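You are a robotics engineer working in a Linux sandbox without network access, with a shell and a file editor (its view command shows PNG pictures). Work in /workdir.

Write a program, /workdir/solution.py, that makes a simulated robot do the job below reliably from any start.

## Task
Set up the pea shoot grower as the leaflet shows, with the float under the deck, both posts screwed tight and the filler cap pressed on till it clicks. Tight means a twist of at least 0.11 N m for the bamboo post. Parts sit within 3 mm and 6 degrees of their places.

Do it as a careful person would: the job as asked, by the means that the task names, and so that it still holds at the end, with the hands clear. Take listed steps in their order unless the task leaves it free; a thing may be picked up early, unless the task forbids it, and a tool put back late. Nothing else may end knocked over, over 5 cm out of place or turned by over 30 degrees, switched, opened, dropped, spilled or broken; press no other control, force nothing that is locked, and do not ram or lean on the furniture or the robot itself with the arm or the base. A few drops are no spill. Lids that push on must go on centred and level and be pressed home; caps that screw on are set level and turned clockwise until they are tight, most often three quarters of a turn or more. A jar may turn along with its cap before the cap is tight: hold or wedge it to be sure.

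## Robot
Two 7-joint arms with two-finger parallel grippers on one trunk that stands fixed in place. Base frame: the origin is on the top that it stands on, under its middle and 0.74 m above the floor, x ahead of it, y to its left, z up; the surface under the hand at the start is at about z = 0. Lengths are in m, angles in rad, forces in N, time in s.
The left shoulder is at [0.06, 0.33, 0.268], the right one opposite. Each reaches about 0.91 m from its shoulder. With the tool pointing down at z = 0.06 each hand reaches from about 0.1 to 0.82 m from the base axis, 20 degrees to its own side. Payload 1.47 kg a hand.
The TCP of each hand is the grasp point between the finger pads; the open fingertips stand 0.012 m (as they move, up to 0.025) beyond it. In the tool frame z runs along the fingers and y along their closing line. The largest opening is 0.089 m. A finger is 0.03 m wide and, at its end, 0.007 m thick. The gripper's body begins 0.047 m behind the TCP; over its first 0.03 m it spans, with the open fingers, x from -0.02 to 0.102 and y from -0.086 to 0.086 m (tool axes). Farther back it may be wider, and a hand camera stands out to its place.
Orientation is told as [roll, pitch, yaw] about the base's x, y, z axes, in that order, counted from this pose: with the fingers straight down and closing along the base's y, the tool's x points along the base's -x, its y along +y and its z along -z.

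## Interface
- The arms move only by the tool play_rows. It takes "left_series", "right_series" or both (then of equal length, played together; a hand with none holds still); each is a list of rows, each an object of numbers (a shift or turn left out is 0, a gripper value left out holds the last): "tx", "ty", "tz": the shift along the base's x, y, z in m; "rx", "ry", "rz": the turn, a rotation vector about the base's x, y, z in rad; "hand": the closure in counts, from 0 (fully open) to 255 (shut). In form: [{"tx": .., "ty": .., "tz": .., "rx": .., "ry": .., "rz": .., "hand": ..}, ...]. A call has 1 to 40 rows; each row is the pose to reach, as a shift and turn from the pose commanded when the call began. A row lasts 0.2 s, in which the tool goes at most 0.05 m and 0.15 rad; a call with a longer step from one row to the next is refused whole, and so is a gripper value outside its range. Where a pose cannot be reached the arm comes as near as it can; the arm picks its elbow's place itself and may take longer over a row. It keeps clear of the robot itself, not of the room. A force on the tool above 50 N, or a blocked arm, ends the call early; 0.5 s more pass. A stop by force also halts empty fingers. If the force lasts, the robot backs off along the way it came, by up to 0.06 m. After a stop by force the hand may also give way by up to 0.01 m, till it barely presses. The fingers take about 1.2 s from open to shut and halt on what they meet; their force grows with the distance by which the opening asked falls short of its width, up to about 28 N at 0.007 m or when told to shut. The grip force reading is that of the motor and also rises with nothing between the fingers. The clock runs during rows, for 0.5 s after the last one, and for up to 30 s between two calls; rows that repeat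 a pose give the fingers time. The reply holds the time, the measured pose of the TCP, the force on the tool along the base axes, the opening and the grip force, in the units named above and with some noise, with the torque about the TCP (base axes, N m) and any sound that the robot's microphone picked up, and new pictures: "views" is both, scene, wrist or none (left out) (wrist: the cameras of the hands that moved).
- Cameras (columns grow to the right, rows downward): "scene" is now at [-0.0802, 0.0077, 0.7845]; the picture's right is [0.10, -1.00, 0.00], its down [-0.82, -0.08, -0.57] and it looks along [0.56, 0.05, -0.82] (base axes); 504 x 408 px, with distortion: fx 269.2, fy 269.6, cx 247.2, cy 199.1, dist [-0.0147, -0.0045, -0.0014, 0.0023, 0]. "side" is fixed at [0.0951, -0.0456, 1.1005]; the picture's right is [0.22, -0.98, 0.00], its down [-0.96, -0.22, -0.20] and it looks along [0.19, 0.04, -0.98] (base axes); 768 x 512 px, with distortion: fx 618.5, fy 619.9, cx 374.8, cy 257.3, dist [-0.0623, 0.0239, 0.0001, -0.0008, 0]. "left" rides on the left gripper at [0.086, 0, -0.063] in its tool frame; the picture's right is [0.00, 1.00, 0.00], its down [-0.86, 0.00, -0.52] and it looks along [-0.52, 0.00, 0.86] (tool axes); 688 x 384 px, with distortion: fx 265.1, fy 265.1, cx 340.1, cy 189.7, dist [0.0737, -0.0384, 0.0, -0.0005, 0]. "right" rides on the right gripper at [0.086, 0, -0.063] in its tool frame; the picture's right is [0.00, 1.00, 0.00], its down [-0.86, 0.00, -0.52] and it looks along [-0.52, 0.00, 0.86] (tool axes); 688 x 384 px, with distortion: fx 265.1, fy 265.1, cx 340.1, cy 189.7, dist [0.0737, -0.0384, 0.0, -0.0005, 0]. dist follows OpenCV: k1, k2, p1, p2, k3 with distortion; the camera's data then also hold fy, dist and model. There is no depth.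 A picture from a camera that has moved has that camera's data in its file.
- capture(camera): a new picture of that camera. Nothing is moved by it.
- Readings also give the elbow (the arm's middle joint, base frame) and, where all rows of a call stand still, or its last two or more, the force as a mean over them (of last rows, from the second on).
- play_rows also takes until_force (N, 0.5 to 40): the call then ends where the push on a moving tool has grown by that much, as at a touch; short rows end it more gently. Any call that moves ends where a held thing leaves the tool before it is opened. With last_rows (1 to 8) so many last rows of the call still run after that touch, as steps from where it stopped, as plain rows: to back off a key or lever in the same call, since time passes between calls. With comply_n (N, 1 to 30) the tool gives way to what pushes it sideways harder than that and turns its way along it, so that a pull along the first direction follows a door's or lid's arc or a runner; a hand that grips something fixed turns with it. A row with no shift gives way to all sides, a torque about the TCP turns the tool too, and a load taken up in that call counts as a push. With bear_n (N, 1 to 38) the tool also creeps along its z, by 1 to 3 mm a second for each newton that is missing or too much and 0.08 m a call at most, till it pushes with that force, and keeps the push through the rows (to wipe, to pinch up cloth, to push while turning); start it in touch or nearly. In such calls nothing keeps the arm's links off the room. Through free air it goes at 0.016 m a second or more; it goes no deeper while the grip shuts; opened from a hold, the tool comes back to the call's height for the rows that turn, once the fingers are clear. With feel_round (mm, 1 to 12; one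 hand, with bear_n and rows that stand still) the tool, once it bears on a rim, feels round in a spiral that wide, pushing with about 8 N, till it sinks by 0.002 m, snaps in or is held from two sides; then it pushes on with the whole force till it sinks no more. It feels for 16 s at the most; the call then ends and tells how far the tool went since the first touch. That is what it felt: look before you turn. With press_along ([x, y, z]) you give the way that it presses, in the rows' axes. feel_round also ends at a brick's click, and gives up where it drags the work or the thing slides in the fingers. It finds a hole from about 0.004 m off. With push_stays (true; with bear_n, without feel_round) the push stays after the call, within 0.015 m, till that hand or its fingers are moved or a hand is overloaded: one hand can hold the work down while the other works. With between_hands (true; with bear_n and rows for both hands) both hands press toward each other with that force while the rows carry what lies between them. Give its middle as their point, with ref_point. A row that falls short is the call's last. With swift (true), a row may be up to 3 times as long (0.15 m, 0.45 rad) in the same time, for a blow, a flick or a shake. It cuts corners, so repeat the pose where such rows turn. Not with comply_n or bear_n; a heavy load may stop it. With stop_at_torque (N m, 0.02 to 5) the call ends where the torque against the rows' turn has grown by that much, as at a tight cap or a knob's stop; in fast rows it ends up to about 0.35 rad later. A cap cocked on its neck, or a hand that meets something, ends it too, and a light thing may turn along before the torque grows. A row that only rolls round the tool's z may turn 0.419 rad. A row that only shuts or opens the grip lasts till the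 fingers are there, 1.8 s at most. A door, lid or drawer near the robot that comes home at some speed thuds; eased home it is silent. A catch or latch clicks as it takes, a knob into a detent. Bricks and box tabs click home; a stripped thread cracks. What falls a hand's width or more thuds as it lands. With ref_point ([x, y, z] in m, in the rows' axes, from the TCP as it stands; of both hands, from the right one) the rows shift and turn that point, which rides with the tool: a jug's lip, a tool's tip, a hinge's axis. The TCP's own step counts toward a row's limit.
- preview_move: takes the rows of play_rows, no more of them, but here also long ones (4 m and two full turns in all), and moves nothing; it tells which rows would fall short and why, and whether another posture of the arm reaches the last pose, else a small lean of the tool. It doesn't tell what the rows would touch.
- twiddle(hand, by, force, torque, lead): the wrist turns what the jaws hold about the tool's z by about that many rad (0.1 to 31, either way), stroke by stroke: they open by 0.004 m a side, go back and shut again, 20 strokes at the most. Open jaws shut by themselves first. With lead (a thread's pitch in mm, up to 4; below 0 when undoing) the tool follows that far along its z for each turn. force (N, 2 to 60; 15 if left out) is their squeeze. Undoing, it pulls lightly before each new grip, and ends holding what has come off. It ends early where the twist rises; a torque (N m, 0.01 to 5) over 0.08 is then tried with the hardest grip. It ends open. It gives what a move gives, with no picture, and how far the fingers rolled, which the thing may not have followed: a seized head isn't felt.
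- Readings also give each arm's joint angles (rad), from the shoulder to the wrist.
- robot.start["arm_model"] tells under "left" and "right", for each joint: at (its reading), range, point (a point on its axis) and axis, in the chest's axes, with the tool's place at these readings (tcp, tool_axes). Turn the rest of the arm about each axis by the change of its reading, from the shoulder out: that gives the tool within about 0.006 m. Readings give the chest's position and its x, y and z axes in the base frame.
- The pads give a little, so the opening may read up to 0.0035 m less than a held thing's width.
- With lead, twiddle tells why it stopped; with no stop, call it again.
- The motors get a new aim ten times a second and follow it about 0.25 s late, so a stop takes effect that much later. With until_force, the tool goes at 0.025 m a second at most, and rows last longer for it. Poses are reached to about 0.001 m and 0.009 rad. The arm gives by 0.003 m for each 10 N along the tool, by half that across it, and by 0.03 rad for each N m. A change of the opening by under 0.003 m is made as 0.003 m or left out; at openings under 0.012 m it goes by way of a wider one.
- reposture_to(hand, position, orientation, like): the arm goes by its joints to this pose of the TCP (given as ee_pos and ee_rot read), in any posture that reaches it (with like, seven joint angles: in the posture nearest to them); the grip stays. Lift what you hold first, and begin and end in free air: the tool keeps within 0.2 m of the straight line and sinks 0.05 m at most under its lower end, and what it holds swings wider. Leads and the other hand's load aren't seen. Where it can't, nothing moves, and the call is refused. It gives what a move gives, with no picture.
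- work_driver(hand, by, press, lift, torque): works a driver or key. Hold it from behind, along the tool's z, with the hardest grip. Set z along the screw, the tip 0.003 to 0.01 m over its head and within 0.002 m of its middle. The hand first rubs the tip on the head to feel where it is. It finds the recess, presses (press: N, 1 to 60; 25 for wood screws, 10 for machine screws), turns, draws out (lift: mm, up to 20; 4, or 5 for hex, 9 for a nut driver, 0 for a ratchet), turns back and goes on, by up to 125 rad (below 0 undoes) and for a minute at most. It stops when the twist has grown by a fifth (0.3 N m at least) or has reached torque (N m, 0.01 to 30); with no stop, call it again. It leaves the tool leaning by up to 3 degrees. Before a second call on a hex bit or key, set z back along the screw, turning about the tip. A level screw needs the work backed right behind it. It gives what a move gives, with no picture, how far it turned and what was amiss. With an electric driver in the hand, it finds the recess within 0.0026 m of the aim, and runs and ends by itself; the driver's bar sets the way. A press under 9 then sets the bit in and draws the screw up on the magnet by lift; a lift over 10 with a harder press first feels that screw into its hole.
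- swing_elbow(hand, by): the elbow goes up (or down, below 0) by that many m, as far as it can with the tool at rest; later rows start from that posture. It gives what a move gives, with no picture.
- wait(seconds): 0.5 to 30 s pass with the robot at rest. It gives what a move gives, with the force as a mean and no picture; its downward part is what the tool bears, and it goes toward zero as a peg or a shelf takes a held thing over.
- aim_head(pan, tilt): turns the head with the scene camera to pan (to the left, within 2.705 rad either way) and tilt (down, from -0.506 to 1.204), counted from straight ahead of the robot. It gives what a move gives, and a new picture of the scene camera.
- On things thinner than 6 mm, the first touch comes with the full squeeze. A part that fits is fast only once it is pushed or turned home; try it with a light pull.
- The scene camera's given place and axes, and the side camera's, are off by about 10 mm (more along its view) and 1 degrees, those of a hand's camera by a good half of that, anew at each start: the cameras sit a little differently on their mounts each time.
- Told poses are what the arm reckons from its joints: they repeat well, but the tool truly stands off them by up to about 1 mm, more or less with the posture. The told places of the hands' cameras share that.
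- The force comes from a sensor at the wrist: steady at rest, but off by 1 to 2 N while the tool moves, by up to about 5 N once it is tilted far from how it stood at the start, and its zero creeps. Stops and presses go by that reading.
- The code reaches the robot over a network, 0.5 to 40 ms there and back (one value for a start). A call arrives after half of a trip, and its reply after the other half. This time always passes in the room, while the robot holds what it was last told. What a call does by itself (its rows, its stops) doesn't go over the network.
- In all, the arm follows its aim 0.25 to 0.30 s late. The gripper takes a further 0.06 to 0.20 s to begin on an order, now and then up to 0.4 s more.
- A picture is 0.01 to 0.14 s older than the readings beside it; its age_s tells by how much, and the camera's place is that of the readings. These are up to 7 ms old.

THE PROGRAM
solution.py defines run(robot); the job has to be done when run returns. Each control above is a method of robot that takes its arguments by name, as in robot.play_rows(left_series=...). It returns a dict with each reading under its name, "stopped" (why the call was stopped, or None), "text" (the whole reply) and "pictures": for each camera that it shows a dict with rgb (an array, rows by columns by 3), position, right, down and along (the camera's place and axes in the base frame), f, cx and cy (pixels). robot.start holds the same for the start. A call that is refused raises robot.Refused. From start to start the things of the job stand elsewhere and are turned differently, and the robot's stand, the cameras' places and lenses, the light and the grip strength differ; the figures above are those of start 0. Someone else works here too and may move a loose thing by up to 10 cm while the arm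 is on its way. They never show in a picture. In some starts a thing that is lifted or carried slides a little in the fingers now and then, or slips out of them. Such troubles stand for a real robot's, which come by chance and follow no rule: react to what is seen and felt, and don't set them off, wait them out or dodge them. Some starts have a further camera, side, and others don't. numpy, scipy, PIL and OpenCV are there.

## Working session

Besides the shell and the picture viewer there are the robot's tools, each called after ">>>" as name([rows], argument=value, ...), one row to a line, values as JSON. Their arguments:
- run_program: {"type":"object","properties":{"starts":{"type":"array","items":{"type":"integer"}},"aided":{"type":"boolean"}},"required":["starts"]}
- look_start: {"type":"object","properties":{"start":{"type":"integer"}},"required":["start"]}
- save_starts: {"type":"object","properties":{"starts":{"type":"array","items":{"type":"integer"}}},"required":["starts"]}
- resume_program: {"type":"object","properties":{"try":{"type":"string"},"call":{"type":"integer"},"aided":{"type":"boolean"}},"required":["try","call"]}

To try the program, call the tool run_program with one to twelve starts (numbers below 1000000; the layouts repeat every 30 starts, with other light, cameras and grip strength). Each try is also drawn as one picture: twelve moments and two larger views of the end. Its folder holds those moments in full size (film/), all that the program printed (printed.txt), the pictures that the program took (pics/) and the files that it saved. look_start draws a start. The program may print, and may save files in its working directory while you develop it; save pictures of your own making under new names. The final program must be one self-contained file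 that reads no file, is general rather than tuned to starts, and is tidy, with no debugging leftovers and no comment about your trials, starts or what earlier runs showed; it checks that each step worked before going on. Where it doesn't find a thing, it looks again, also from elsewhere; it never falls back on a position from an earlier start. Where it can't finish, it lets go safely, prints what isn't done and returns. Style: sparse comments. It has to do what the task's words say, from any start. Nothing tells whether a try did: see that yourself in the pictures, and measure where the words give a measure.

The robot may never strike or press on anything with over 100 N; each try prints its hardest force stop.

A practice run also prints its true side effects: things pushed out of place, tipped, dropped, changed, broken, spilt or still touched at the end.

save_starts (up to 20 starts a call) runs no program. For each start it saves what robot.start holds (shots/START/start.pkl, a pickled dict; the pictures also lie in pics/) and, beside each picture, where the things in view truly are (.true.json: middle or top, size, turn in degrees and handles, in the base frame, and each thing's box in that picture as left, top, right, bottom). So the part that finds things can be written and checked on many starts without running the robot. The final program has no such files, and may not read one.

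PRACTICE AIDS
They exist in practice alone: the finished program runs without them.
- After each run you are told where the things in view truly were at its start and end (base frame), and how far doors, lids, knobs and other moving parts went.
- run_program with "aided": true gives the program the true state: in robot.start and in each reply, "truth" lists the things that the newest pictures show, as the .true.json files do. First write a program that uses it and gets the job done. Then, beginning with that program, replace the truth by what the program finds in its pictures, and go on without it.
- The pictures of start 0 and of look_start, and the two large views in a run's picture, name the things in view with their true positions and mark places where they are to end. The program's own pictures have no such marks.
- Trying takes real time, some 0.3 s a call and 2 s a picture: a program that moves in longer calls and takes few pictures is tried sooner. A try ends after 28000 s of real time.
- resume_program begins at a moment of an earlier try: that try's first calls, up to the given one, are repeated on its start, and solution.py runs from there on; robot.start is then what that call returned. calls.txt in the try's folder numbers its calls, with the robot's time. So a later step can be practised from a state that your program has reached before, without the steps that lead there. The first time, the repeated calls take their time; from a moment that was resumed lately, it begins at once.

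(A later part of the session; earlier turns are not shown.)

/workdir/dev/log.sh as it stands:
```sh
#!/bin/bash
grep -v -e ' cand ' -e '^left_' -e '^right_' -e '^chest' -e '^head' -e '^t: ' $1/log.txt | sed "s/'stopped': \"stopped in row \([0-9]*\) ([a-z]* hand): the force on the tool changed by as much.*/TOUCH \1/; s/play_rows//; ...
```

```bash
cd /workdir; dev/log.sh runs/014_start0 | grep -v "^  view" | sed 's/ M \[[^]]*\]//' | cut -c1-200
```

```text
#101 t306  {L: 2} -> [0.3963, -0.0743, 0.2656] [-0.005, 0.005, -0.41] F [0.9, 0.2, -0.2] w 0.0323 0.1  
#102 t309  {L: 13} -> [0.3598, 0.4011, 0.3304] [-0.004, 0.0, 0.6] F [0.5, 0.5, -0.2] w 0.0323 0.0  
#103 t314  {R: 23} -> [0.2712, 0.0157, 0.1735] [-0.002, 0.497, -3.051] F [0.47, 0.21, 0.42] w 0.0888 0.0  
  trough [317.1 20.0 0.0 | yaw -84.8 tilt 0.00,0.00] share 0.62 moved [1.1236 0.2663]
  deck [-0.3 0.6 64.0 | yaw -0.1 tilt 0.00,0.00] share 0.56
== pot
  plan 1.08 [353.3 -204.0 75.9 | yaw 105.0 tilt 4.38,-16.36] [320.9 97.5 95.0 | yaw 20.2 tilt -15.89,-5.84]
#105 t319  {R: 22} -> [0.3516, -0.2045, 0.1061] [0.0, -0.295, 1.833] F [0.69, 0.52, 0.24] w 0.072 0.1  
  close look [352.0 -199.5 4.1 | yaw 0.0 tilt 0.00,0.00] share 0.52
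#106 t320  {R: 1} -> [0.352, -0.2035, 0.0944] [-0.002, -0.306, 1.833] F [0.4, 0.3, 0.8] w 0.072 0.0  
#107 t322  {R: 5, 'until_force': 4} -> [0.3518, -0.2036, 0.0752] [0.002, -0.295, 1.832] F [0.5, 0.3, 0.8] w 0.072 0.0  
#108 t324  {R: 2} -> [0.3516, -0.2037, 0.0751] [0.002, -0.295, 1.832] F [0.53, 0.24, 1.13] w 0.0528 27.0  
#109 t330  {R: 30} -> [0.3347, -0.039, 0.2406] [0.004, -0.303, -1.752] F [-1.6, -0.6, -0.5] w 0.0528 27.1  
#110 t336  {R: 25} -> [0.3195, 0.0977, 0.1492] [-0.003, -0.3, 0.347] F [0.35, 0.48, -0.13] w 0.0528 27.0  
  in hand [-0.1 0.6 0.3 | yaw -0.0 tilt 0.21,-0.78] share 0.57
  trough [319.0 20.5 0.0 | yaw -84.6 tilt 0.00,0.00] share 0.89 moved [1.941  0.4938]
  deck [0.8 -0.2 64.0 | yaw -0.0 tilt 0.00,0.00] share 0.60
#111 t337  {R: 1} -> [0.3214, 0.0968, 0.1493] [0.0, -0.283, 0.347] F [0.0, 0.2, 0.4] w 0.0528 27.1  
#112 t345  {R: 40, 'until_force': 3.5} -> [0.3215, 0.0968, 0.0962] [0.0, -0.283, 0.345] F [0.2, -0.1, 1.0] w 0.0528 27.0  {TOUCH 38
  lowered to [0.2 0.3 2.7 | yaw -0.5 tilt -0.14,-0.19]
#113 t346  {R: 2} -> [0.3215, 0.0968, 0.0961] [0.0, -0.283, 0.345] F [0.27, 0.13, 0.59] w 0.0616 0.1  
#114 t348  {R: 4} -> [0.3217, 0.0963, 0.1466] [0.0, -0.283, 0.347] F [0.04, -0.04, 0.57] w 0.0616 0.0  
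  check [-0.4 0.7 1.1 | yaw 0.0 tilt 0.00,0.11] 0.42294182483955994
== pot
  plan 0.03 [319.2 -278.9 72.2 | yaw -165.0 tilt 0.00,0.00] [332.8 21.0 91.2 | yaw -174.7 tilt 0.00,0.00]
  preview right hand would fall short: row 7, 8 (row 7: joint 2, 7 at its end (1 is at the shoulder); short by 0.021 m and 2.286 rad; another posture of the arm reaches the last pose)
  plan 0.03 [319.2 -278.9 72.2 | yaw 180.0 tilt 0.00,0.00] [332.8 21.0 91.2 | yaw -174.7 tilt 0.00,0.00]
  preview right hand would fall short: row 8, 9 (row 8: joint 2, 7 at its end (1 is at the shoulder); short by 0.016 m and 2.025 rad; another posture of the arm reaches the last pose)
  plan 0.03 [319.2 -278.9 72.2 | yaw -150.0 tilt 0.00,0.00] [332.8 21.0 91.2 | yaw -174.7 tilt 0.00,0.00]
#118 t354  {R: 26} -> [0.3184, -0.2532, 0.2072] [0.007, -0.017, -2.375] F [-0.4, 0.0, 0.1] w 0.0715 0.0  
#119 t356  {R: 9} -> [0.3184, -0.2796, 0.1033] [-0.004, 0.002, -2.618] F [0.09, 0.17, -0.06] w 0.0715 0.0  
  close look [318.8 -278.8 4.4 | yaw 0.0 tilt 0.00,0.00] share 0.89
#120 t357  {R: 1} -> [0.3177, -0.2785, 0.091] [-0.004, 0.0, -2.618] F [-0.4, 0.3, 0.5] w 0.0715 0.1  
#121 t358  {R: 5, 'until_force': 4} -> [0.3181, -0.279, 0.0722] [-0.002, 0.0, -2.618] F [-0.3, 0.2, 0.6] w 0.0715 0.1  
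#122 t360  {R: 2} -> [0.318, -0.2789, 0.0721] [-0.002, 0.0, -2.618] F [-0.31, 0.11, 0.75] w 0.0541 27.1  
#123 t365  {R: 21} -> [0.3322, 0.0202, 0.1453] [-0.006, 0.002, -3.049] F [-0.19, 0.53, -0.05] w 0.0541 27.1  
  in hand [-0.1 -0.1 0.4 | yaw -0.0 tilt 0.48,0.35] share 0.81
  trough [316.2 20.4 0.0 | yaw -84.7 tilt 0.00,0.00] share 0.40 moved [-2.8519 -0.0807]
  deck [1.6 0.5 64.0 | yaw -0.1 tilt 0.00,0.00] share 0.73
#124 t365  {R: 1} -> [0.3285, 0.0198, 0.1453] [-0.005, 0.011, -3.049] F [-0.4, 0.3, 0.4] w 0.0541 27.3  
#125 t373  {R: 39, 'until_force': 3.5} -> [0.33, 0.0202, 0.0929] [-0.004, 0.011, -3.049] F [-0.4, -0.2, 0.8] w 0.0541 27.0  {TOUCH 38
  lowered to [-0.3 0.6 2.5 | yaw 60.2 tilt 0.06,-0.09]
#126 t375  {R: 2} -> [0.3296, 0.0203, 0.0928] [-0.004, 0.011, -3.049] F [-0.22, 0.09, 0.46] w 0.0621 0.0  
#127 t376  {R: 4} -> [0.3293, 0.0204, 0.1427] [-0.004, 0.011, -3.049] F [-0.35, -0.16, 0.68] w 0.0621 0.1  
  check [-0.5 -0.7 1.1 | yaw 0.0 tilt -0.25,0.22] 0.7755102040816326
== seedling
  plan 1.12 [251.8 -204.3 72.4 | yaw -165.0 tilt 16.36,4.38] [319.2 96.9 108.9 | yaw 5.1 tilt -16.86,-1.52]
#129 t380  {R: 14} -> [0.2504, -0.2048, 0.1286] [-0.003, -0.3, -2.877] F [-0.3, 0.21, -0.23] w 0.0541 0.0  
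  close look [247.0 -205.3 4.3 | yaw 0.0 tilt 0.00,0.00] share 1.00
#130 t380  {R: 1} -> [0.2507, -0.2045, 0.1163] [-0.002, -0.302, -2.875] F [-0.7, 0.2, 0.5] w 0.0541 0.0  
#131 t383  {R: 11, 'until_force': 4} -> [0.2506, -0.2045, 0.0728] [-0.002, -0.302, -2.885] F [-0.5, -0.1, 0.5] w 0.0541 0.0  
#132 t385  {R: 2} -> [0.2512, -0.2043, 0.0736] [-0.004, -0.303, -2.883] F [-0.65, -0.21, 1.98] w 0.0253 26.9  
#133 t391  {R: 28} -> [0.3117, 0.07, 0.1772] [0.002, -0.299, -0.154] F [0.2, 0.3, 0.1] w 0.0208 28.1  
#134 t393  {R: 7} -> [0.3183, 0.0971, 0.1589] [0.0, -0.297, 0.087] F [0.08, 0.33, 0.08] w 0.0208 27.9  
  in hand [0.0 0.0 0.0 | yaw 0.0 tilt 0.00,-0.00] share 0.00
  trough [319.2 19.9 0.0 | yaw -84.7 tilt 0.00,0.00] share 0.73 moved [ 3.0168 -0.4884]
  deck [2.4 0.1 64.0 | yaw -0.1 tilt 0.00,0.00] share 0.88
#135 t394  {R: 1} -> [0.3207, 0.0951, 0.1586] [0.0, -0.305, 0.087] F [0.0, 0.5, 0.4] w 0.0208 28.0  
#136 t401  {R: 33, 'until_force': 3.5} -> [0.3194, 0.0948, 0.1102] [-0.002, -0.305, 0.087] F [0.1, 0.3, 0.3] w 0.0208 28.2  
  lowered to [0.7 -0.7 0.4 | yaw -105.0 tilt -0.06,-0.14]
#137 t402  {R: 2} -> [0.3194, 0.0948, 0.1102] [-0.002, -0.305, 0.087] F [0.17, 0.21, 0.49] w 0.0435 0.0  
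#138 t403  {R: 4} -> [0.3197, 0.0945, 0.1601] [0.002, -0.307, 0.087] F [-0.02, -0.04, 0.68] w 0.0435 0.0  
  check [0.0 0.0 0.0 | yaw 0.0 tilt 0.00,0.00] 0.0
== seedling
  plan 0.69 [253.9 -289.8 70.6 | yaw -165.0 tilt 8.27,2.22] [335.7 19.6 107.3 | yaw -159.9 tilt 8.04,2.95]
#140 t409  {R: 23} -> [0.2573, -0.2667, 0.1285] [0.0, -0.159, -2.644] F [-0.5, 0.0, 0.0] w 0.0536 0.1  
#141 t410  {R: 4} -> [0.253, -0.2895, 0.126] [0.002, -0.153, -2.878] F [-0.44, 0.1, 0.38] w 0.0536 0.1  
  close look [251.5 -290.1 4.1 | yaw 0.0 tilt 0.00,0.00] share 1.00
#142 t411  {R: 1} -> [0.253, -0.2893, 0.1145] [0.002, -0.153, -2.878] F [-0.3, -0.3, 0.2] w 0.0536 0.1  
#143 t414  {R: 12, 'until_force': 4} -> [0.2534, -0.2911, 0.0702] [0.002, -0.155, -2.878] F [-0.3, 0.1, 0.4] w 0.0536 0.0  
#144 t415  {R: 2} -> [0.2533, -0.2907, 0.0709] [0.002, -0.155, -2.878] F [-0.44, 0.28, 1.23] w 0.0264 23.7  
#145 t420  {R: 21} -> [0.334, 0.0188, 0.1568] [-0.005, -0.145, -2.784] F [-0.23, 0.28, -0.02] w 0.0227 23.5  
  in hand [0.0 0.0 0.0 | yaw 0.0 tilt -0.00,0.00] share 0.00
  trough [315.0 20.1 0.0 | yaw -84.7 tilt 0.00,0.00] share 0.62 moved [-4.1715  0.139 ]
  deck [2.1 1.4 64.0 | yaw 0.1 tilt 0.00,0.00] share 0.88
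#146 t421  {R: 1} -> [0.3319, 0.0211, 0.1565] [0.005, -0.159, -2.788] F [-0.1, 0.2, 0.1] w 0.0227 24.0  
#147 t428  {R: 33, 'until_force': 3.5} -> [0.3319, 0.0204, 0.1084] [0.005, -0.159, -2.788] F [-0.5, 0.3, 0.3] w 0.0227 23.8  
  lowered to [0.1 0.1 1.3 | yaw 89.8 tilt -0.23,0.15]
#148 t429  {R: 2} -> [0.3319, 0.0204, 0.1084] [0.005, -0.157, -2.788] F [-0.54, 0.29, 0.37] w 0.0435 0.0  
#149 t430  {R: 4} -> [0.3312, 0.0197, 0.1579] [0.005, -0.157, -2.788] F [-0.62, -0.05, 0.43] w 0.0435 0.0  
  check [0.1 -0.2 0.0 | yaw 0.0 tilt -0.03,-0.01] 0.0886414388196998
== dome
  plan 0.07 [457.0 -194.9 95.3 | yaw -165.0 tilt 0.00,0.00] [323.3 96.6 159.1 | yaw 5.3 tilt 0.00,0.00]
#151 t435  {R: 17} -> [0.4558, -0.195, 0.1294] [0.0, -0.002, -2.878] F [0.22, 0.43, -0.22] w 0.0355 0.1  
  close look [457.1 -194.3 4.4 | yaw 0.0 tilt 0.00,0.00] share 1.00
#152 t435  {R: 1} -> [0.4554, -0.1935, 0.1168] [-0.002, -0.003, -2.878] F [-0.2, 0.1, 0.3] w 0.0355 0.1  
#153 t437  {R: 6, 'until_force': 4} -> [0.4565, -0.1942, 0.0949] [-0.002, -0.002, -2.878] F [-0.1, 0.2, 0.2] w 0.0355 0.0  
#154 t439  {R: 2} -> [0.4566, -0.1951, 0.0947] [-0.002, -0.002, -2.878] F [-0.3, 0.1, 0.19] w 0.0176 27.4  
#155 t446  {R: 32} -> [0.3333, 0.0728, 0.3195] [-0.004, 0.002, -0.147] F [-0.1, 0.2, -0.2] w 0.0176 27.4  
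#156 t448  {R: 10} -> [0.3217, 0.096, 0.204] [0.005, 0.002, 0.089] F [-0.36, 0.35, -0.33] w 0.0176 28.1  
  in hand [-0.0 0.0 0.2 | yaw -0.0 tilt -0.02,-0.01] share 0.70
  trough [318.1 19.2 0.0 | yaw -84.6 tilt 0.00,0.00] share 0.55 moved [ 3.0939 -0.8711]
  deck [1.3 0.4 64.0 | yaw -0.1 tilt 0.00,0.00] share 0.85
#157 t449  {R: 1} -> [0.3252, 0.0974, 0.2044] [-0.003, 0.002, 0.089] F [-0.3, 0.2, 0.1] w 0.0176 28.2  
#158 t456  {R: 34, 'until_force': 3.5} -> [0.324, 0.0967, 0.1599] [-0.003, 0.002, 0.089] F [-0.2, -0.2, 0.9] w 0.0176 28.1  {TOUCH 33
  lowered to [-0.2 -0.4 2.1 | yaw -105.3 tilt -0.14,0.12]
#159 t457  {R: 2} -> [0.324, 0.0967, 0.1598] [-0.003, 0.002, 0.089] F [-0.25, 0.0, 0.42] w 0.0259 0.1  
#160 t459  {R: 4} -> [0.3239, 0.096, 0.2101] [-0.003, 0.0, 0.089] F [-0.43, -0.02, 0.6] w 0.0259 0.1  
  check [-0.2 0.7 0.2 | yaw 0.0 tilt -0.09,0.29] 0.9393939393939394
== dome
  plan 0.01 [461.3 -279.6 95.1 | yaw 180.0 tilt 0.00,0.00] [332.6 19.2 159.1 | yaw -144.7 tilt 0.00,0.00]
  preview right hand would fall short: row 7, 8 (row 7: joint 7 at its end (1 is at the shoulder); short by 0.02 m and 2.059 rad; another posture of the arm reaches the last pose)
  plan 0.01 [461.3 -279.6 95.1 | yaw -165.0 tilt 0.00,0.00] [332.6 19.2 159.1 | yaw -144.7 tilt 0.00,0.00]
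#163 t464  {R: 25} -> [0.4501, -0.2504, 0.2477] [-0.002, 0.003, -2.639] F [-0.3, 0.1, 0.2] w 0.036 0.1  
#164 t467  {R: 9} -> [0.4608, -0.2796, 0.1291] [-0.002, 0.002, -2.876] F [0.05, 0.54, -0.17] w 0.036 0.1  
  close look [461.3 -279.2 4.2 | yaw 0.0 tilt 0.00,0.00] share 1.00
#165 t468  {R: 1} -> [0.46, -0.2795, 0.1169] [0.0, 0.001, -2.875] F [-0.3, 0.3, 0.4] w 0.036 0.0  
#166 t469  {R: 6, 'until_force': 4} -> [0.4614, -0.2793, 0.0948] [-0.001, 0.0, -2.885] F [-0.4, 0.2, 0.5] w 0.036 0.1  
#167 t471  {R: 2} -> [0.4614, -0.2794, 0.0948] [0.0, 0.0, -2.885] F [-0.36, 0.11, 0.44] w 0.0176 27.9  
#168 t477  {R: 27} -> [0.3318, 0.0186, 0.2033] [0.0, 0.002, -2.527] F [-0.12, 0.29, -0.45] w 0.0176 28.4  
  in hand [0.1 0.1 -0.1 | yaw -0.0 tilt 0.03,-0.00] share 0.59
  trough [315.8 18.8 0.0 | yaw -84.5 tilt 0.00,0.00] share 0.59 moved [-2.3209 -0.4273]
  deck [1.1 1.0 64.0 | yaw -0.0 tilt 0.00,0.00] share 0.84
#169 t478  {R: 1} -> [0.3309, 0.0186, 0.2034] [-0.002, 0.004, -2.527] F [-0.2, 0.1, -0.2] w 0.0176 28.4  
#170 t485  {R: 33, 'until_force': 3.5} -> [0.3307, 0.0194, 0.1597] [-0.002, 0.004, -2.527] F [-0.5, 0.2, 0.8] w 0.0176 27.4  {TOUCH 33
  lowered to [-0.7 0.5 1.0 | yaw 105.0 tilt 0.28,-0.06]
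#171 t486  {R: 2} -> [0.3295, 0.0191, 0.1597] [-0.002, 0.004, -2.527] F [-0.3, 0.27, 0.37] w 0.0259 0.1  
#172 t488  {R: 4} -> [0.3301, 0.0186, 0.21] [-0.002, 0.004, -2.527] F [-0.45, 0.03, 0.52] w 0.0259 0.0  
  check [0.3 -1.0 0.3 | yaw 0.0 tilt 0.10,-0.40] 0.9393939393939394
== rail
#173 t492  {R: 17} -> [0.3585, -0.4005, 0.3293] [-0.005, -0.004, -0.602] F [-0.6, 0.3, 0.4] w 0.0259 0.1  
  plan 0.07 [340.2 385.9 37.9 | yaw -84.1 tilt 0.00,0.00] [390.2 5.8 211.9 | yaw 95.5 tilt 0.00,0.00]
  preview left hand would fall short: row 7, 8, 9, 10 (row 7: joint 2, 7 at its end (1 is at the shoulder); short by 0.007 m and 1.536 rad; another posture of the arm reaches the last pose)
  plan 0.07 [344.3 346.1 37.9 | yaw 95.9 tilt 0.00,0.00] [390.2 5.8 211.9 | yaw 95.5 tilt 0.00,0.00]
#176 t494  {L: 11} -> [0.3443, 0.3451, 0.0695] [0.009, -0.002, 1.672] F [0.35, 0.62, -0.47] w 0.0424 0.0  
  close look [342.3 366.6 12.5 | yaw 96.0 tilt -0.01,0.97] share 0.99
#177 t496  {L: 1} -> [0.343, 0.3461, 0.0578] [-0.002, 0.016, 1.672] F [-0.1, 0.9, -0.1] w 0.0424 0.0  
#178 t498  {L: 5, 'until_force': 4} -> [0.3424, 0.3474, 0.0395] [0.0, 0.016, 1.672] F [0.4, 0.4, -0.3] w 0.0424 0.1  
#179 t499  {L: 2} -> [0.3424, 0.3475, 0.0395] [-0.002, 0.016, 1.672] F [0.51, 0.44, -0.02] w 0.024 27.8  
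#180 t504  {L: 24} -> [0.3891, 0.0054, 0.2398] [0.002, -0.001, 1.665] F [0.22, 0.8, -0.53] w 0.024 27.8  
  in hand [0.4 0.2 -0.3 | yaw -0.2 tilt -0.34,0.01] share 0.76
  trough [315.8 19.1 0.0 | yaw -84.8 tilt 0.00,0.00] share 0.88 moved [-0.0151  0.3031]
  deck [0.5 0.7 64.0 | yaw -0.1 tilt 0.00,0.00] share 0.88
#181 t505  {L: 1} -> [0.3889, 0.0065, 0.2399] [-0.007, 0.007, 1.665] F [0.4, 0.5, -0.5] w 0.024 28.0  
#182 t510  {L: 21, 'until_force': 3.5} -> [0.3892, 0.006, 0.2162] [-0.007, 0.007, 1.665] F [-0.7, 1.4, 0.7] w 0.024 28.0  {TOUCH 19
  lowered to [-0.0 0.3 3.2 | yaw -179.8 tilt -0.03,-0.22]
#183 t511  {L: 2} -> [0.3892, 0.006, 0.2161] [-0.007, 0.007, 1.665] F [-0.32, 0.64, 0.33] w 0.032 0.0  
#184 t512  {L: 4} -> [0.3887, 0.0052, 0.2667] [-0.007, 0.007, 1.665] F [0.15, 0.53, -0.02] w 0.032 0.0  
  check [0.2 -0.3 0.4 | yaw -0.1 tilt 0.24,0.02] 0.7713323229515165
#185 t516  {L: 18} -> [0.2704, 0.0151, 0.1731] [0.002, 0.502, -3.047] F [0.74, -0.13, 0.12] w 0.0888 0.0  
  trough [316.4 19.3 0.0 | yaw -84.8 tilt 0.00,0.00] share 0.91 moved [0.5944 0.1757]
  deck [0.1 0.8 64.0 | yaw -0.0 tilt 0.00,0.00] share 0.89
real 341 cpu 4
```

```bash
cd /workdir && ls && wc -l src/*.py dev/* tmp/t*.py && cat src/10_geometry.py src/20_parts.py
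```

```text
dev
pics
runs
shots
solution.py
src
start0
tmp
    89 src/10_geometry.py
    75 src/20_parts.py
   161 src/30_vision.py
    80 src/32_search.py
    60 src/35_mount.py
   137 src/40_arm.py
    82 src/50_plan.py
   136 src/60_job.py
    35 dev/ba1.py
    44 dev/ba2.py
    43 dev/base.py
    21 dev/build.py
    26 dev/cam.py
    18 dev/col.py
    16 dev/fing.py
    23 dev/fing2.py
    31 dev/head.py
    28 dev/kin.py
    36 dev/lib.py
     2 dev/log.sh
    54 dev/meas.py
    13 dev/mont.py
    21 dev/rect.py
     7 dev/truth.py
    14 tmp/t1.py
    20 tmp/t2.py
    35 tmp/t3.py
    21 tmp/t4.py
    30 tmp/t5.py
  1358 total
"""Assembles the pea shoot grower in the order of its leaflet."""
from copy import copy
from itertools import combinations, product

import cv2
import numpy as np
from scipy.optimize import least_squares
from scipy.spatial import ConvexHull
from scipy.spatial.transform import Rotation, Slerp

MM = 0.001
UP = np.array([0.0, 0.0, 1.0])
DOWN = np.diag([-1.0, 1.0, -1.0])


def frame(p=(0, 0, 0), R=None):
    T = np.eye(4)
    T[:3, 3] = p
    if R is not None:
        T[:3, :3] = R
    return T


def spin(vector):
    return Rotation.from_rotvec(vector).as_matrix()


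def flat(x, y, z=0.0, yaw=0.0):
    return frame((x, y, z), spin(UP * yaw))


def moved(T, x=0.0, y=0.0, z=0.0):
    return frame((x, y, z)) @ T


def apply(T, points):
    return np.asarray(points, float) @ T[:3, :3].T + T[:3, 3]


def inverse(T):
    return frame(-T[:3, :3].T @ T[:3, 3], T[:3, :3].T)


def wrap(angle):
    return (angle + np.pi) % (2 * np.pi) - np.pi


def unit(v):
    return v / (np.linalg.norm(v, axis=-1, keepdims=True) + 1e-12)


def heading(T):
    return np.arctan2(T[1, 0] - T[0, 1], T[0, 0] + T[1, 1])


def tilt(T):
    return np.arccos(np.clip(T[2, 2], -1, 1))


def gap(A, B):
    return np.linalg.norm(A[:2, 3] - B[:2, 3])


def swing(a, b):
    """The least rotation that takes direction a to direction b."""
    axis = np.cross(a, b)
    return spin(unit(axis) * np.arctan2(np.linalg.norm(axis), np.dot(a, b)))


def tool_axes(yaw, lean=0.0):
    """Fingers down and the camera facing yaw; lean tips the wrist toward the camera's side."""
    return spin(UP * yaw) @ spin([0, -lean, 0]) @ DOWN


def fingertip(opening):
    return np.interp(opening / MM, [0, 14, 30, 47, 68, 89], [24, 24.7, 24.3, 22.6, 18.5, 12]) * MM


def box(x0, x1, y0, y1, z0, z1):
    return np.array([(x, y, z) for x in (x0, x1) for y in (y0, y1) for z in (z0, z1)]) * MM


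def ring(r, z, x=0.0, y=0.0, n=48):
    a = np.arange(n) * 2 * np.pi / n
    return np.c_[x + r * np.cos(a), y + r * np.sin(a), np.full(n, z)] * MM


def lathe(*profile, x=0.0, y=0.0):
    return np.vstack([ring(r, z, x, y) for r, z in profile])


class Part:
    """A part's shape as convex solids and upright holes (mm), and its looks.

    colour: log R/G, log G/B and log brightness of the first solid against the table's wood.
    hue: the direction in log RGB in which the part exceeds what is around it.
    ways: in how many turns about its axis it is the same.
    faint: the solids that show no clear outline; glass: further ones that hide nothing."""

    def __init__(self, name, solids, colour, spread, hue, ways=24, holes=(), faint=(), glass=(), lowest=-1):
        self.name, self.solids, self.holes, self.faint, self.lowest, self.ways = name, solids, holes, faint, lowest, ways
        self.colour, self.spread, self.hue = np.array(colour), np.array(spread), np.array(hue, float)
        self.bulk = solids + list(glass)
        self.corners = np.vstack(self.bulk)
        self.height = self.corners[:, 2].max()
        self.round = ways > 2
        self.cloud = thinned(np.vstack([edge_points(s) for s in self.bulk]))
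        self.inner, self.outer = probe_points(self)


def edge_points(solid):
    hull = ConvexHull(solid)
    points = []
    for i, (face, others) in enumerate(zip(hull.simplices, hull.neighbors)):
        for k in np.flatnonzero((others > i) & (hull.equations[others, :3] @ hull.equations[i, :3] < 0.9999)):
            a, b = solid[np.delete(face, k)]
            points.append(np.linspace(a, b, 2 + int(np.linalg.norm(a - b) / 0.004)))
    return np.vstack(points)


def thinned(points, cell=0.004):
    return points[np.unique(np.round(points / cell), axis=0, return_index=True)[1]]


def probe_points(part):
    """Points that should show the part's colour, and points beside it that should not."""
    inner, outer = [], []
    for solid in part.solids if part.lowest > 0 else part.solids[:1]:
        middle, half = (solid.max(0) + solid.min(0)) / 2, np.ptp(solid, axis=0) / 2
        points = edge_points(solid)
        points = points[points[:, 2] >= (part.lowest * MM if part.round else solid[:, 2].max())] - middle
        points = points[np.random.default_rng(0).integers(len(points), size=20 if inner else 50)]
        inner.append(middle + points * np.maximum(0.2, 1 - np.array([3, 3, 2 * part.round]) * MM / half))
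        outer.append(middle + points * (1 + np.array([6, 6, 0]) * MM / half))
    for x, y, r, _, top in part.holes:
        inner.append(ring(r + 4, top, x, y, int(r / 3) + 1))
        outer.append(ring(max(r - 6, 0), top, x, y, int(r / 3) + 1))
    return np.vstack(inner), np.vstack(outer)


POT_SEATS = [(x, 14.0) for x in (-77.5, 0.0, 77.5)]
STUDS = [(x, 72.8) for x in (-100.0, 100.0)]
STEM, NECK = (38.8, -32.0), (-38.8, -30.5)

TROUGH = Part("trough", [box(-127.7, 127.7, -57.7, 57.7, 0, 70), box(85, 114.7, 53, 87.7, 0, 69), box(-114.7, -85, 53, 87.7, 0, 69)],
              (-0.40, -0.22, -0.3), (0.1, 0.12, 0.8), (-1, 1, 0), ways=1, lowest=60)
TROUGH.cloud = np.vstack([TROUGH.cloud, edge_points(box(-122, 122, -52, 52, 60, 70))] + [ring(4, 85, x, y, 6) for x, y in STUDS])
DECK = Part("deck", [box(-120.8, 120.8, -50.8, 50.8, 0, 4), lathe((11, 4), (11, 22), x=NECK[0], y=NECK[1])],
            (-0.14, -0.26, 0.3), (0.1, 0.12, 0.45), (1, 0.5, 0), ways=1, faint=(1,),
            holes=[(x, y, 23.3, 0, 4) for x, y in POT_SEATS] + [(*STEM, 5.5, 0, 4), (*NECK, 8.6, 22, 22)])
DECK_HOLES = Part("deck", DECK.solids, DECK.colour, DECK.spread, DECK.hue, ways=1, faint=(0, 1), holes=DECK.holes)
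RAIL = Part("rail", [box(-115.8, 115.8, -11.8, 11.8, 0, 12)], (0.08, 0.2, -0.1), (0.1, 0.15, 0.6), (1, 0, -0.5), ways=2,
            holes=[(x, 0, 5.4, 12, 12) for x, _ in STUDS])
FLOAT = Part("float", [lathe((2.5, 24), (2.5, 78), (1, 82)), lathe((11.8, 0), (11.8, 22.5))],
             (0.72, -0.28, -0.8), (0.3, 0.22, 0.6), (1, -0.4, -0.3))
CAP = Part("filler cap", [lathe((15.4, 0), (15.4, 15))], (-0.62, -0.78, -0.4), (0.15, 0.14, 0.6), (-1, 0, 1))
POST = Part("post", [lathe((10.9, 0), (10.9, 114)), lathe((4.5, 114), (4.5, 128), (2.5, 132))],
            (0.1, 0.2, -0.4), (0.1, 0.15, 0.6), (1, 0, -1))
POT = Part("pot", [lathe((16.4, 0), (21.3, 45)), lathe((26.9, 45), (26.9, 55), (26, 56))],
           (-0.16, -0.32, -2.0), (0.16, 0.2, 0.7), (-0.3, -0.3, -0.4))
SEEDLING = Part("seedling", [lathe((12, 0), (18, 46), (16, 50)), lathe((3, 50), (14, 68), (8, 75))],
                (0.07, -0.1, -1.0), (0.12, 0.16, 0.5), (1, -1, 0), faint=(1,))
DOME = Part("dome", [lathe((7, 65), (8.8, 76.5), (7.3, 78))], (-0.57, 0.48, -0.2), (0.14, 0.25, 0.5), (0, 1, -1),
            glass=[lathe((30.5, 0), (30.5, 45), (21.5, 64))])
```

```bash
cd /workdir && cat src/30_vision.py src/32_search.py
```

```text
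CAMERA = frame((0.086, 0, -0.063), [[0, -0.8557, -0.5175], [1, 0, 0], [0, -0.5175, 0.8557]])


class View:
    """A picture with its camera. mount corrects the told place (shift and turn, camera axes)."""

    def __init__(self, picture, mount=np.zeros(6), opening=None):
        self.rgb = np.asarray(picture["rgb"])
        self.image = cv2.GaussianBlur(self.rgb.astype(np.float32), (0, 0), 0.6)
        u, _, vt = np.linalg.svd(np.array([picture[k] for k in ("right", "down", "along")], float).T)
        self.told = frame(picture["position"], u @ vt)
        self.tool = self.told @ inverse(CAMERA)
        self.f = np.array([picture["f"], picture.get("fy", picture["f"])], float)
        self.c = np.array([picture["cx"], picture["cy"]], float)
        self.dist = np.array(picture.get("dist", np.zeros(5)), float)
        self.remount(mount)
        self.clear = np.zeros(self.rgb.shape[:2], np.uint8)
        self.clear[2:-2, 2:-2] = 1
        if opening is not None:
            self.hide(finger_solids(opening), self.tool, 3)

    def remount(self, mount):
        self.pose = self.told @ frame(mount[:3], spin(mount[3:]))
        self.eye = self.pose[:3, 3]

    def normalised(self, points):
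        q = (points - self.eye) @ self.pose[:3, :3]
        return q[..., :2] / np.maximum(q[..., 2:], 0.005)

    def project(self, points):
        q = self.normalised(np.asarray(points, float))
        x, y = q[..., 0], q[..., 1]
        k1, k2, p1, p2, k3 = self.dist
        r = np.minimum(x * x + y * y, 2.4)
        g = 1 + r * (k1 + r * (k2 + r * k3))
        bent = np.stack([x * g + 2 * p1 * x * y + p2 * (r + 2 * x * x), y * g + p1 * (r + 2 * y * y) + 2 * p2 * x * y], -1)
        return np.clip(bent * self.f + self.c, -1e4, 1e4)

    def bearings(self, pixels):
        K = np.array([[self.f[0], 0, self.c[0]], [0, self.f[1], self.c[1]], [0, 0, 1]])
        q = cv2.undistortPointsIter(np.asarray(pixels, float).reshape(-1, 1, 2), K, self.dist, None, None, (3, 30, 1e-9))
        return unit(np.c_[q.reshape(-1, 2), np.ones(len(q))])

    def hide(self, solids, T, margin=3):
        for solid in solids:
            hull = cv2.convexHull(np.round(self.project(apply(T, solid))).astype(np.int32))
            cv2.fillConvexPoly(self.clear, hull, 0)
            cv2.polylines(self.clear, [hull], True, 0, 2 * margin)
        return self

    def without(self, things):
        view = copy(self)
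        view.clear = self.clear.copy()
        for thing in things:
            view.hide(thing.part.solids, thing.pose)
        return view

    def sees(self, pixels):
        h, w = self.clear.shape
        u, v = np.round(pixels[..., 0]).astype(int), np.round(pixels[..., 1]).astype(int)
        return self.clear[np.clip(v, 0, h - 1), np.clip(u, 0, w - 1)] > 0

    def sample(self, pixels, image=None):
        image = self.image if image is None else image
        q = pixels.reshape(-1, 2).astype(np.float32)
        q = np.r_[q, np.zeros((-len(q) % 1024, 2), np.float32)].reshape(-1, 1024, 2)
        values = cv2.remap(image, q, None, cv2.INTER_LINEAR, borderMode=cv2.BORDER_REPLICATE)
        return values.reshape((-1,) + image.shape[2:])[:pixels.size // 2].reshape(pixels.shape[:-1] + image.shape[2:])


def finger_solids(opening):
    w, tip = opening / MM / 2, fingertip(opening) / MM
    one = [box(-16, 16, w, w + 7, tip - 18, tip - 1), box(-16, 16, w, w + 12, tip - 42, tip - 17),
           np.r_[box(-16, 16, w, w + 17, tip - 42, tip - 40), box(-16, 16, w - 4, w + 40, -44, -42)]]
    return one + [s * [1, -1, 1] for s in one]


def outline(part, T, view, spacing=3.0):
    """Points of the part's visible outline (its own frame), their pixels and outward picture normals."""
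    plane = [view.normalised(apply(T, s)) * view.f for s in part.solids]
    corners = [cv2.convexHull(p.astype(np.float32), returnPoints=False)[:, 0] for p in plane]
    points, tangents = [], []
    for i, (solid, p, k) in enumerate(zip(part.solids, plane, corners)):
        k = np.r_[k, k[0]]
        run = np.r_[0, np.cumsum(np.linalg.norm(np.diff(p[k], axis=0), axis=1))]
        s = np.linspace(0, run[-1], int(np.clip(run[-1] / spacing, 12, 400)), endpoint=False)
        j = np.searchsorted(run, s, "right") - 1
        a, b = solid[k[j]], solid[k[j + 1]]
        P = a + (b - a) * ((s - run[j]) / (run[j + 1] - run[j]))[:, None]
        q = view.normalised(apply(T, P)) * view.f
        keep = np.full(len(P), i not in part.faint)
        for other, (po, ko) in enumerate(zip(plane, corners)):
            if other != i:
                sides = unit(np.roll(po[ko], -1, 0) - po[ko]) @ [[0, -1], [1, 0]]
                keep &= (q @ sides.T - (sides * po[ko]).sum(1)).max(1) > 1.0
        points.append(P[keep])
        tangents.append(unit(b - a)[keep])
    eye = apply(inverse(T), view.eye)
    for x, y, r, bottom, top in part.holes:
        P = ring(r, top, x, y, int(np.clip(3 * r, 20, 60)))
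        inward = unit(np.c_[[x * MM, y * MM] - P[:, :2], np.zeros(len(P))])
        P[((eye - P) * inward).sum(1) > 0, 2] = bottom * MM
        points.append(P)
        tangents.append(np.cross(inward, UP) * np.sign(eye[2] - top * MM))
    P, tangents = np.vstack(points), np.vstack(tangents)
    pixels = view.project(apply(T, P))
    along = unit(view.project(apply(T, P + 1e-4 * tangents)) - pixels)
    keep = view.sees(pixels) & (P[:, 2] >= part.lowest * MM)
    return P[keep], pixels[keep], along[keep] @ [[0, -1], [1, 0]]


def edge_matches(part, T, view, reach):
    """For each outline point, the nearby edge whose inner side has more of the part's hue, and its weight."""
    P, pixels, normals = outline(part, T, view)
    if not len(P):
        return P, pixels, normals, np.zeros(0)
    steps = np.arange(-reach - 1.5, reach + 1.6, 0.5)
    line = pixels[:, None] + steps[None, :, None] * normals[:, None]
    across = (normals @ [[0, 1], [-1, 0]])[:, None]
    colour = sum(view.sample(line + k * across) for k in (-1, 0, 1)) / 3
    slope = np.linalg.norm(colour[:, 3:-1] - colour[:, 1:-3], axis=2)
    before, here, after = slope[:, :-2], slope[:, 1:-1], slope[:, 2:]
    tint = np.log((colour[:, :-6] + 6) / (colour[:, 6:] + 6)) @ part.hue
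    strength = here * (here >= before) * (here > after) * np.clip(tint / 0.3, 0, 1)
    best = np.arange(len(P)), np.argmax(strength * np.exp(-0.7 * (steps[3:-3] / reach) ** 2), 1)
    between = (before - after)[best] / np.minimum((before - 2 * here + after)[best], -1e-6)
    offset = steps[3 + best[1]] + 0.25 * np.clip(between, -1, 1)
    return P, pixels + offset[:, None] * normals, normals, np.clip((strength[best] - 1) / 5, 0, 1)


def nudged(T, step, pivot):
    R = spin(step[3:])
    return frame(pivot - R @ pivot + step[:3], R) @ T


def fit(part, T, views, slack, reaches=(6, 4, 2.5, 2, 2), pivot=None, axes=np.eye(3)):
    """Moves the part onto the pictures' edges. slack: likely shift (m) and turn (rad) along axes.

    Returns the pose and the share of the outline that then lies on an edge."""
    slack = np.array(slack, float)
    basis = np.kron(np.eye(2), axes)[:, slack > 0] * slack[slack > 0]
    pivot = T[:3, 3] if pivot is None else pivot
    x = np.zeros(basis.shape[1])
    for reach in reaches:
        found = [(v,) + edge_matches(part, nudged(T, basis @ x, pivot), v, reach) for v in views]
        weight = np.concatenate([m[4] for m in found])
        if weight.sum() < 6:
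            return T, 0.0

        def misfit(x):
            pose = nudged(T, basis @ x, pivot)
            return np.concatenate([((v.project(apply(pose, P)) - at) * n).sum(1) for v, P, at, n, _ in found])

        for _ in range(4):
            e = misfit(x)
            J = np.array([(misfit(x + 1e-3 * d) - e) / 1e-3 for d in np.eye(len(x))]).T
            w = weight / (1 + (e / (0.3 * reach)) ** 2) ** 2
            x -= np.linalg.solve(J.T * w @ J + 3 * np.eye(len(x)), J.T * w @ e + 3 * x)
    return nudged(T, basis @ x, pivot), float(np.mean(np.minimum(2 * weight, 1) * (np.abs(misfit(x)) < 1.2)))


def tones(rgb):
    r, g, b = np.moveaxis(np.log(rgb + 4), -1, 0)
    return np.stack([r - g, g - b, (r + g + b) / 3], -1)


def wood_tone(views):
    """The table's colour, against which the parts' colours are given."""
    table = np.mgrid[0.05:0.6:0.01, -0.65:0.65:0.01, 0:1].reshape(3, -1).T
    seen = np.vstack([tones(v.sample(p[v.sees(p)])) for v in views for p in [v.project(table)]])
    warmth = seen[:, 0] + seen[:, 1]
    return np.median(seen[warmth >= np.percentile(warmth, 65)], 0)


def likeness(part, view):
    return (1 + (((tones(view.image) - view.wood - part.colour) / part.spread) ** 2).sum(-1) / 6).astype(np.float32) ** -3


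def colour_score(part, T, views):
    means = []
    for points in (part.inner, part.outer):
        pixels = [v.project(apply(T, points)) for v in views]
        values = np.concatenate([v.sample(p, likeness(part, v))[v.sees(p)] for v, p in zip(views, pixels)])
        means.append(values.sum() / (len(values) + 5))
    return means[0] - 0.7 * means[1]


def colour_peaks(part, views, rests, area, count, cell=0.0025):
    """The poses, from rests shifted over area (x0, x1, y0, y1), at which the colours suit the part best."""
    pad = int(np.abs(part.corners).max() * 1.15 / cell) + 4
    xs, ys = (np.arange(area[i] - pad * cell, area[i + 1] + pad * cell, cell) for i in (0, 2))
    nx, ny = len(xs) - 2 * pad, len(ys) - 2 * pad
    maps, layers = [likeness(part, v) for v in views], {}

    def layer(z):
        if z not in layers:
            plane = np.stack(np.broadcast_arrays(xs[:, None], ys, z * MM), -1)
            pixels = [v.project(plane) for v in views]
            layers[z] = sum(np.float32([v.sample(p, m), np.ones(p.shape[:2])] * v.sees(p)) for v, p, m in zip(views, pixels, maps))
        return layers[z]

    def mean(points):
        total = np.zeros((2, nx, ny), np.float32)
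        for (i, j), z in zip(np.round(points[:, :2] / cell).astype(int) + pad, np.round(points[:, 2] / 0.006) * 6):
            total += layer(z)[:, i:i + nx, j:j + ny]
        return total[0] / (total[1] + 0.15 * len(points))

    scores = np.array([mean(apply(T, part.inner)) - 0.7 * mean(apply(T, part.outer)) for T in rests])
    best, peaks = scores.max(0), []
    for _ in range(count):
        i, j = np.unravel_index(np.argmax(best), best.shape)
        if best[i, j] < 0.08:
            break
        peaks.append(moved(rests[np.argmax(scores[:, i, j])], xs[i + pad], ys[j + pad]))
        best[max(i - 7, 0):i + 8, max(j - 7, 0):j + 8] = 0
    return peaks


def standing(part, z):
    return [flat(0, 0, z, yaw) for yaw in ([0] if part.round else np.arange(0, 2 * np.pi / part.ways, 0.07))]


def search(part, views, rests, area, count=1):
    """Finds up to count parts of a kind in the views, the surest first."""
    found = []
    for T in colour_peaks(part, views, rests, area, count + 3):
        guesses = [T, T @ flat(0, 0, 0, np.pi)] if part.ways == 1 else [T]
        for T in guesses:
            turn = 0.0 if part.round and tilt(T) < 0.3 else 0.06
            T, share = fit(part, T, views, [0.008, 0.008, 0.002 * (len(views) > 1), 0, 0, turn], (9, 6, 4, 2.5, 2))
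            colour = colour_score(part, T, views)
            print('    cand', part.name, show(T), 'share %.2f colour %.2f' % (share, colour))  #D
            if share > 0.45 and colour > 0.15:
                found.append((share + colour, T))
    poses = []
    for _, T in sorted(found, key=lambda f: -f[0]):
        if all(gap(T, other) > 0.022 for other in poses):
            poses.append(T)
    return poses[:count]
```

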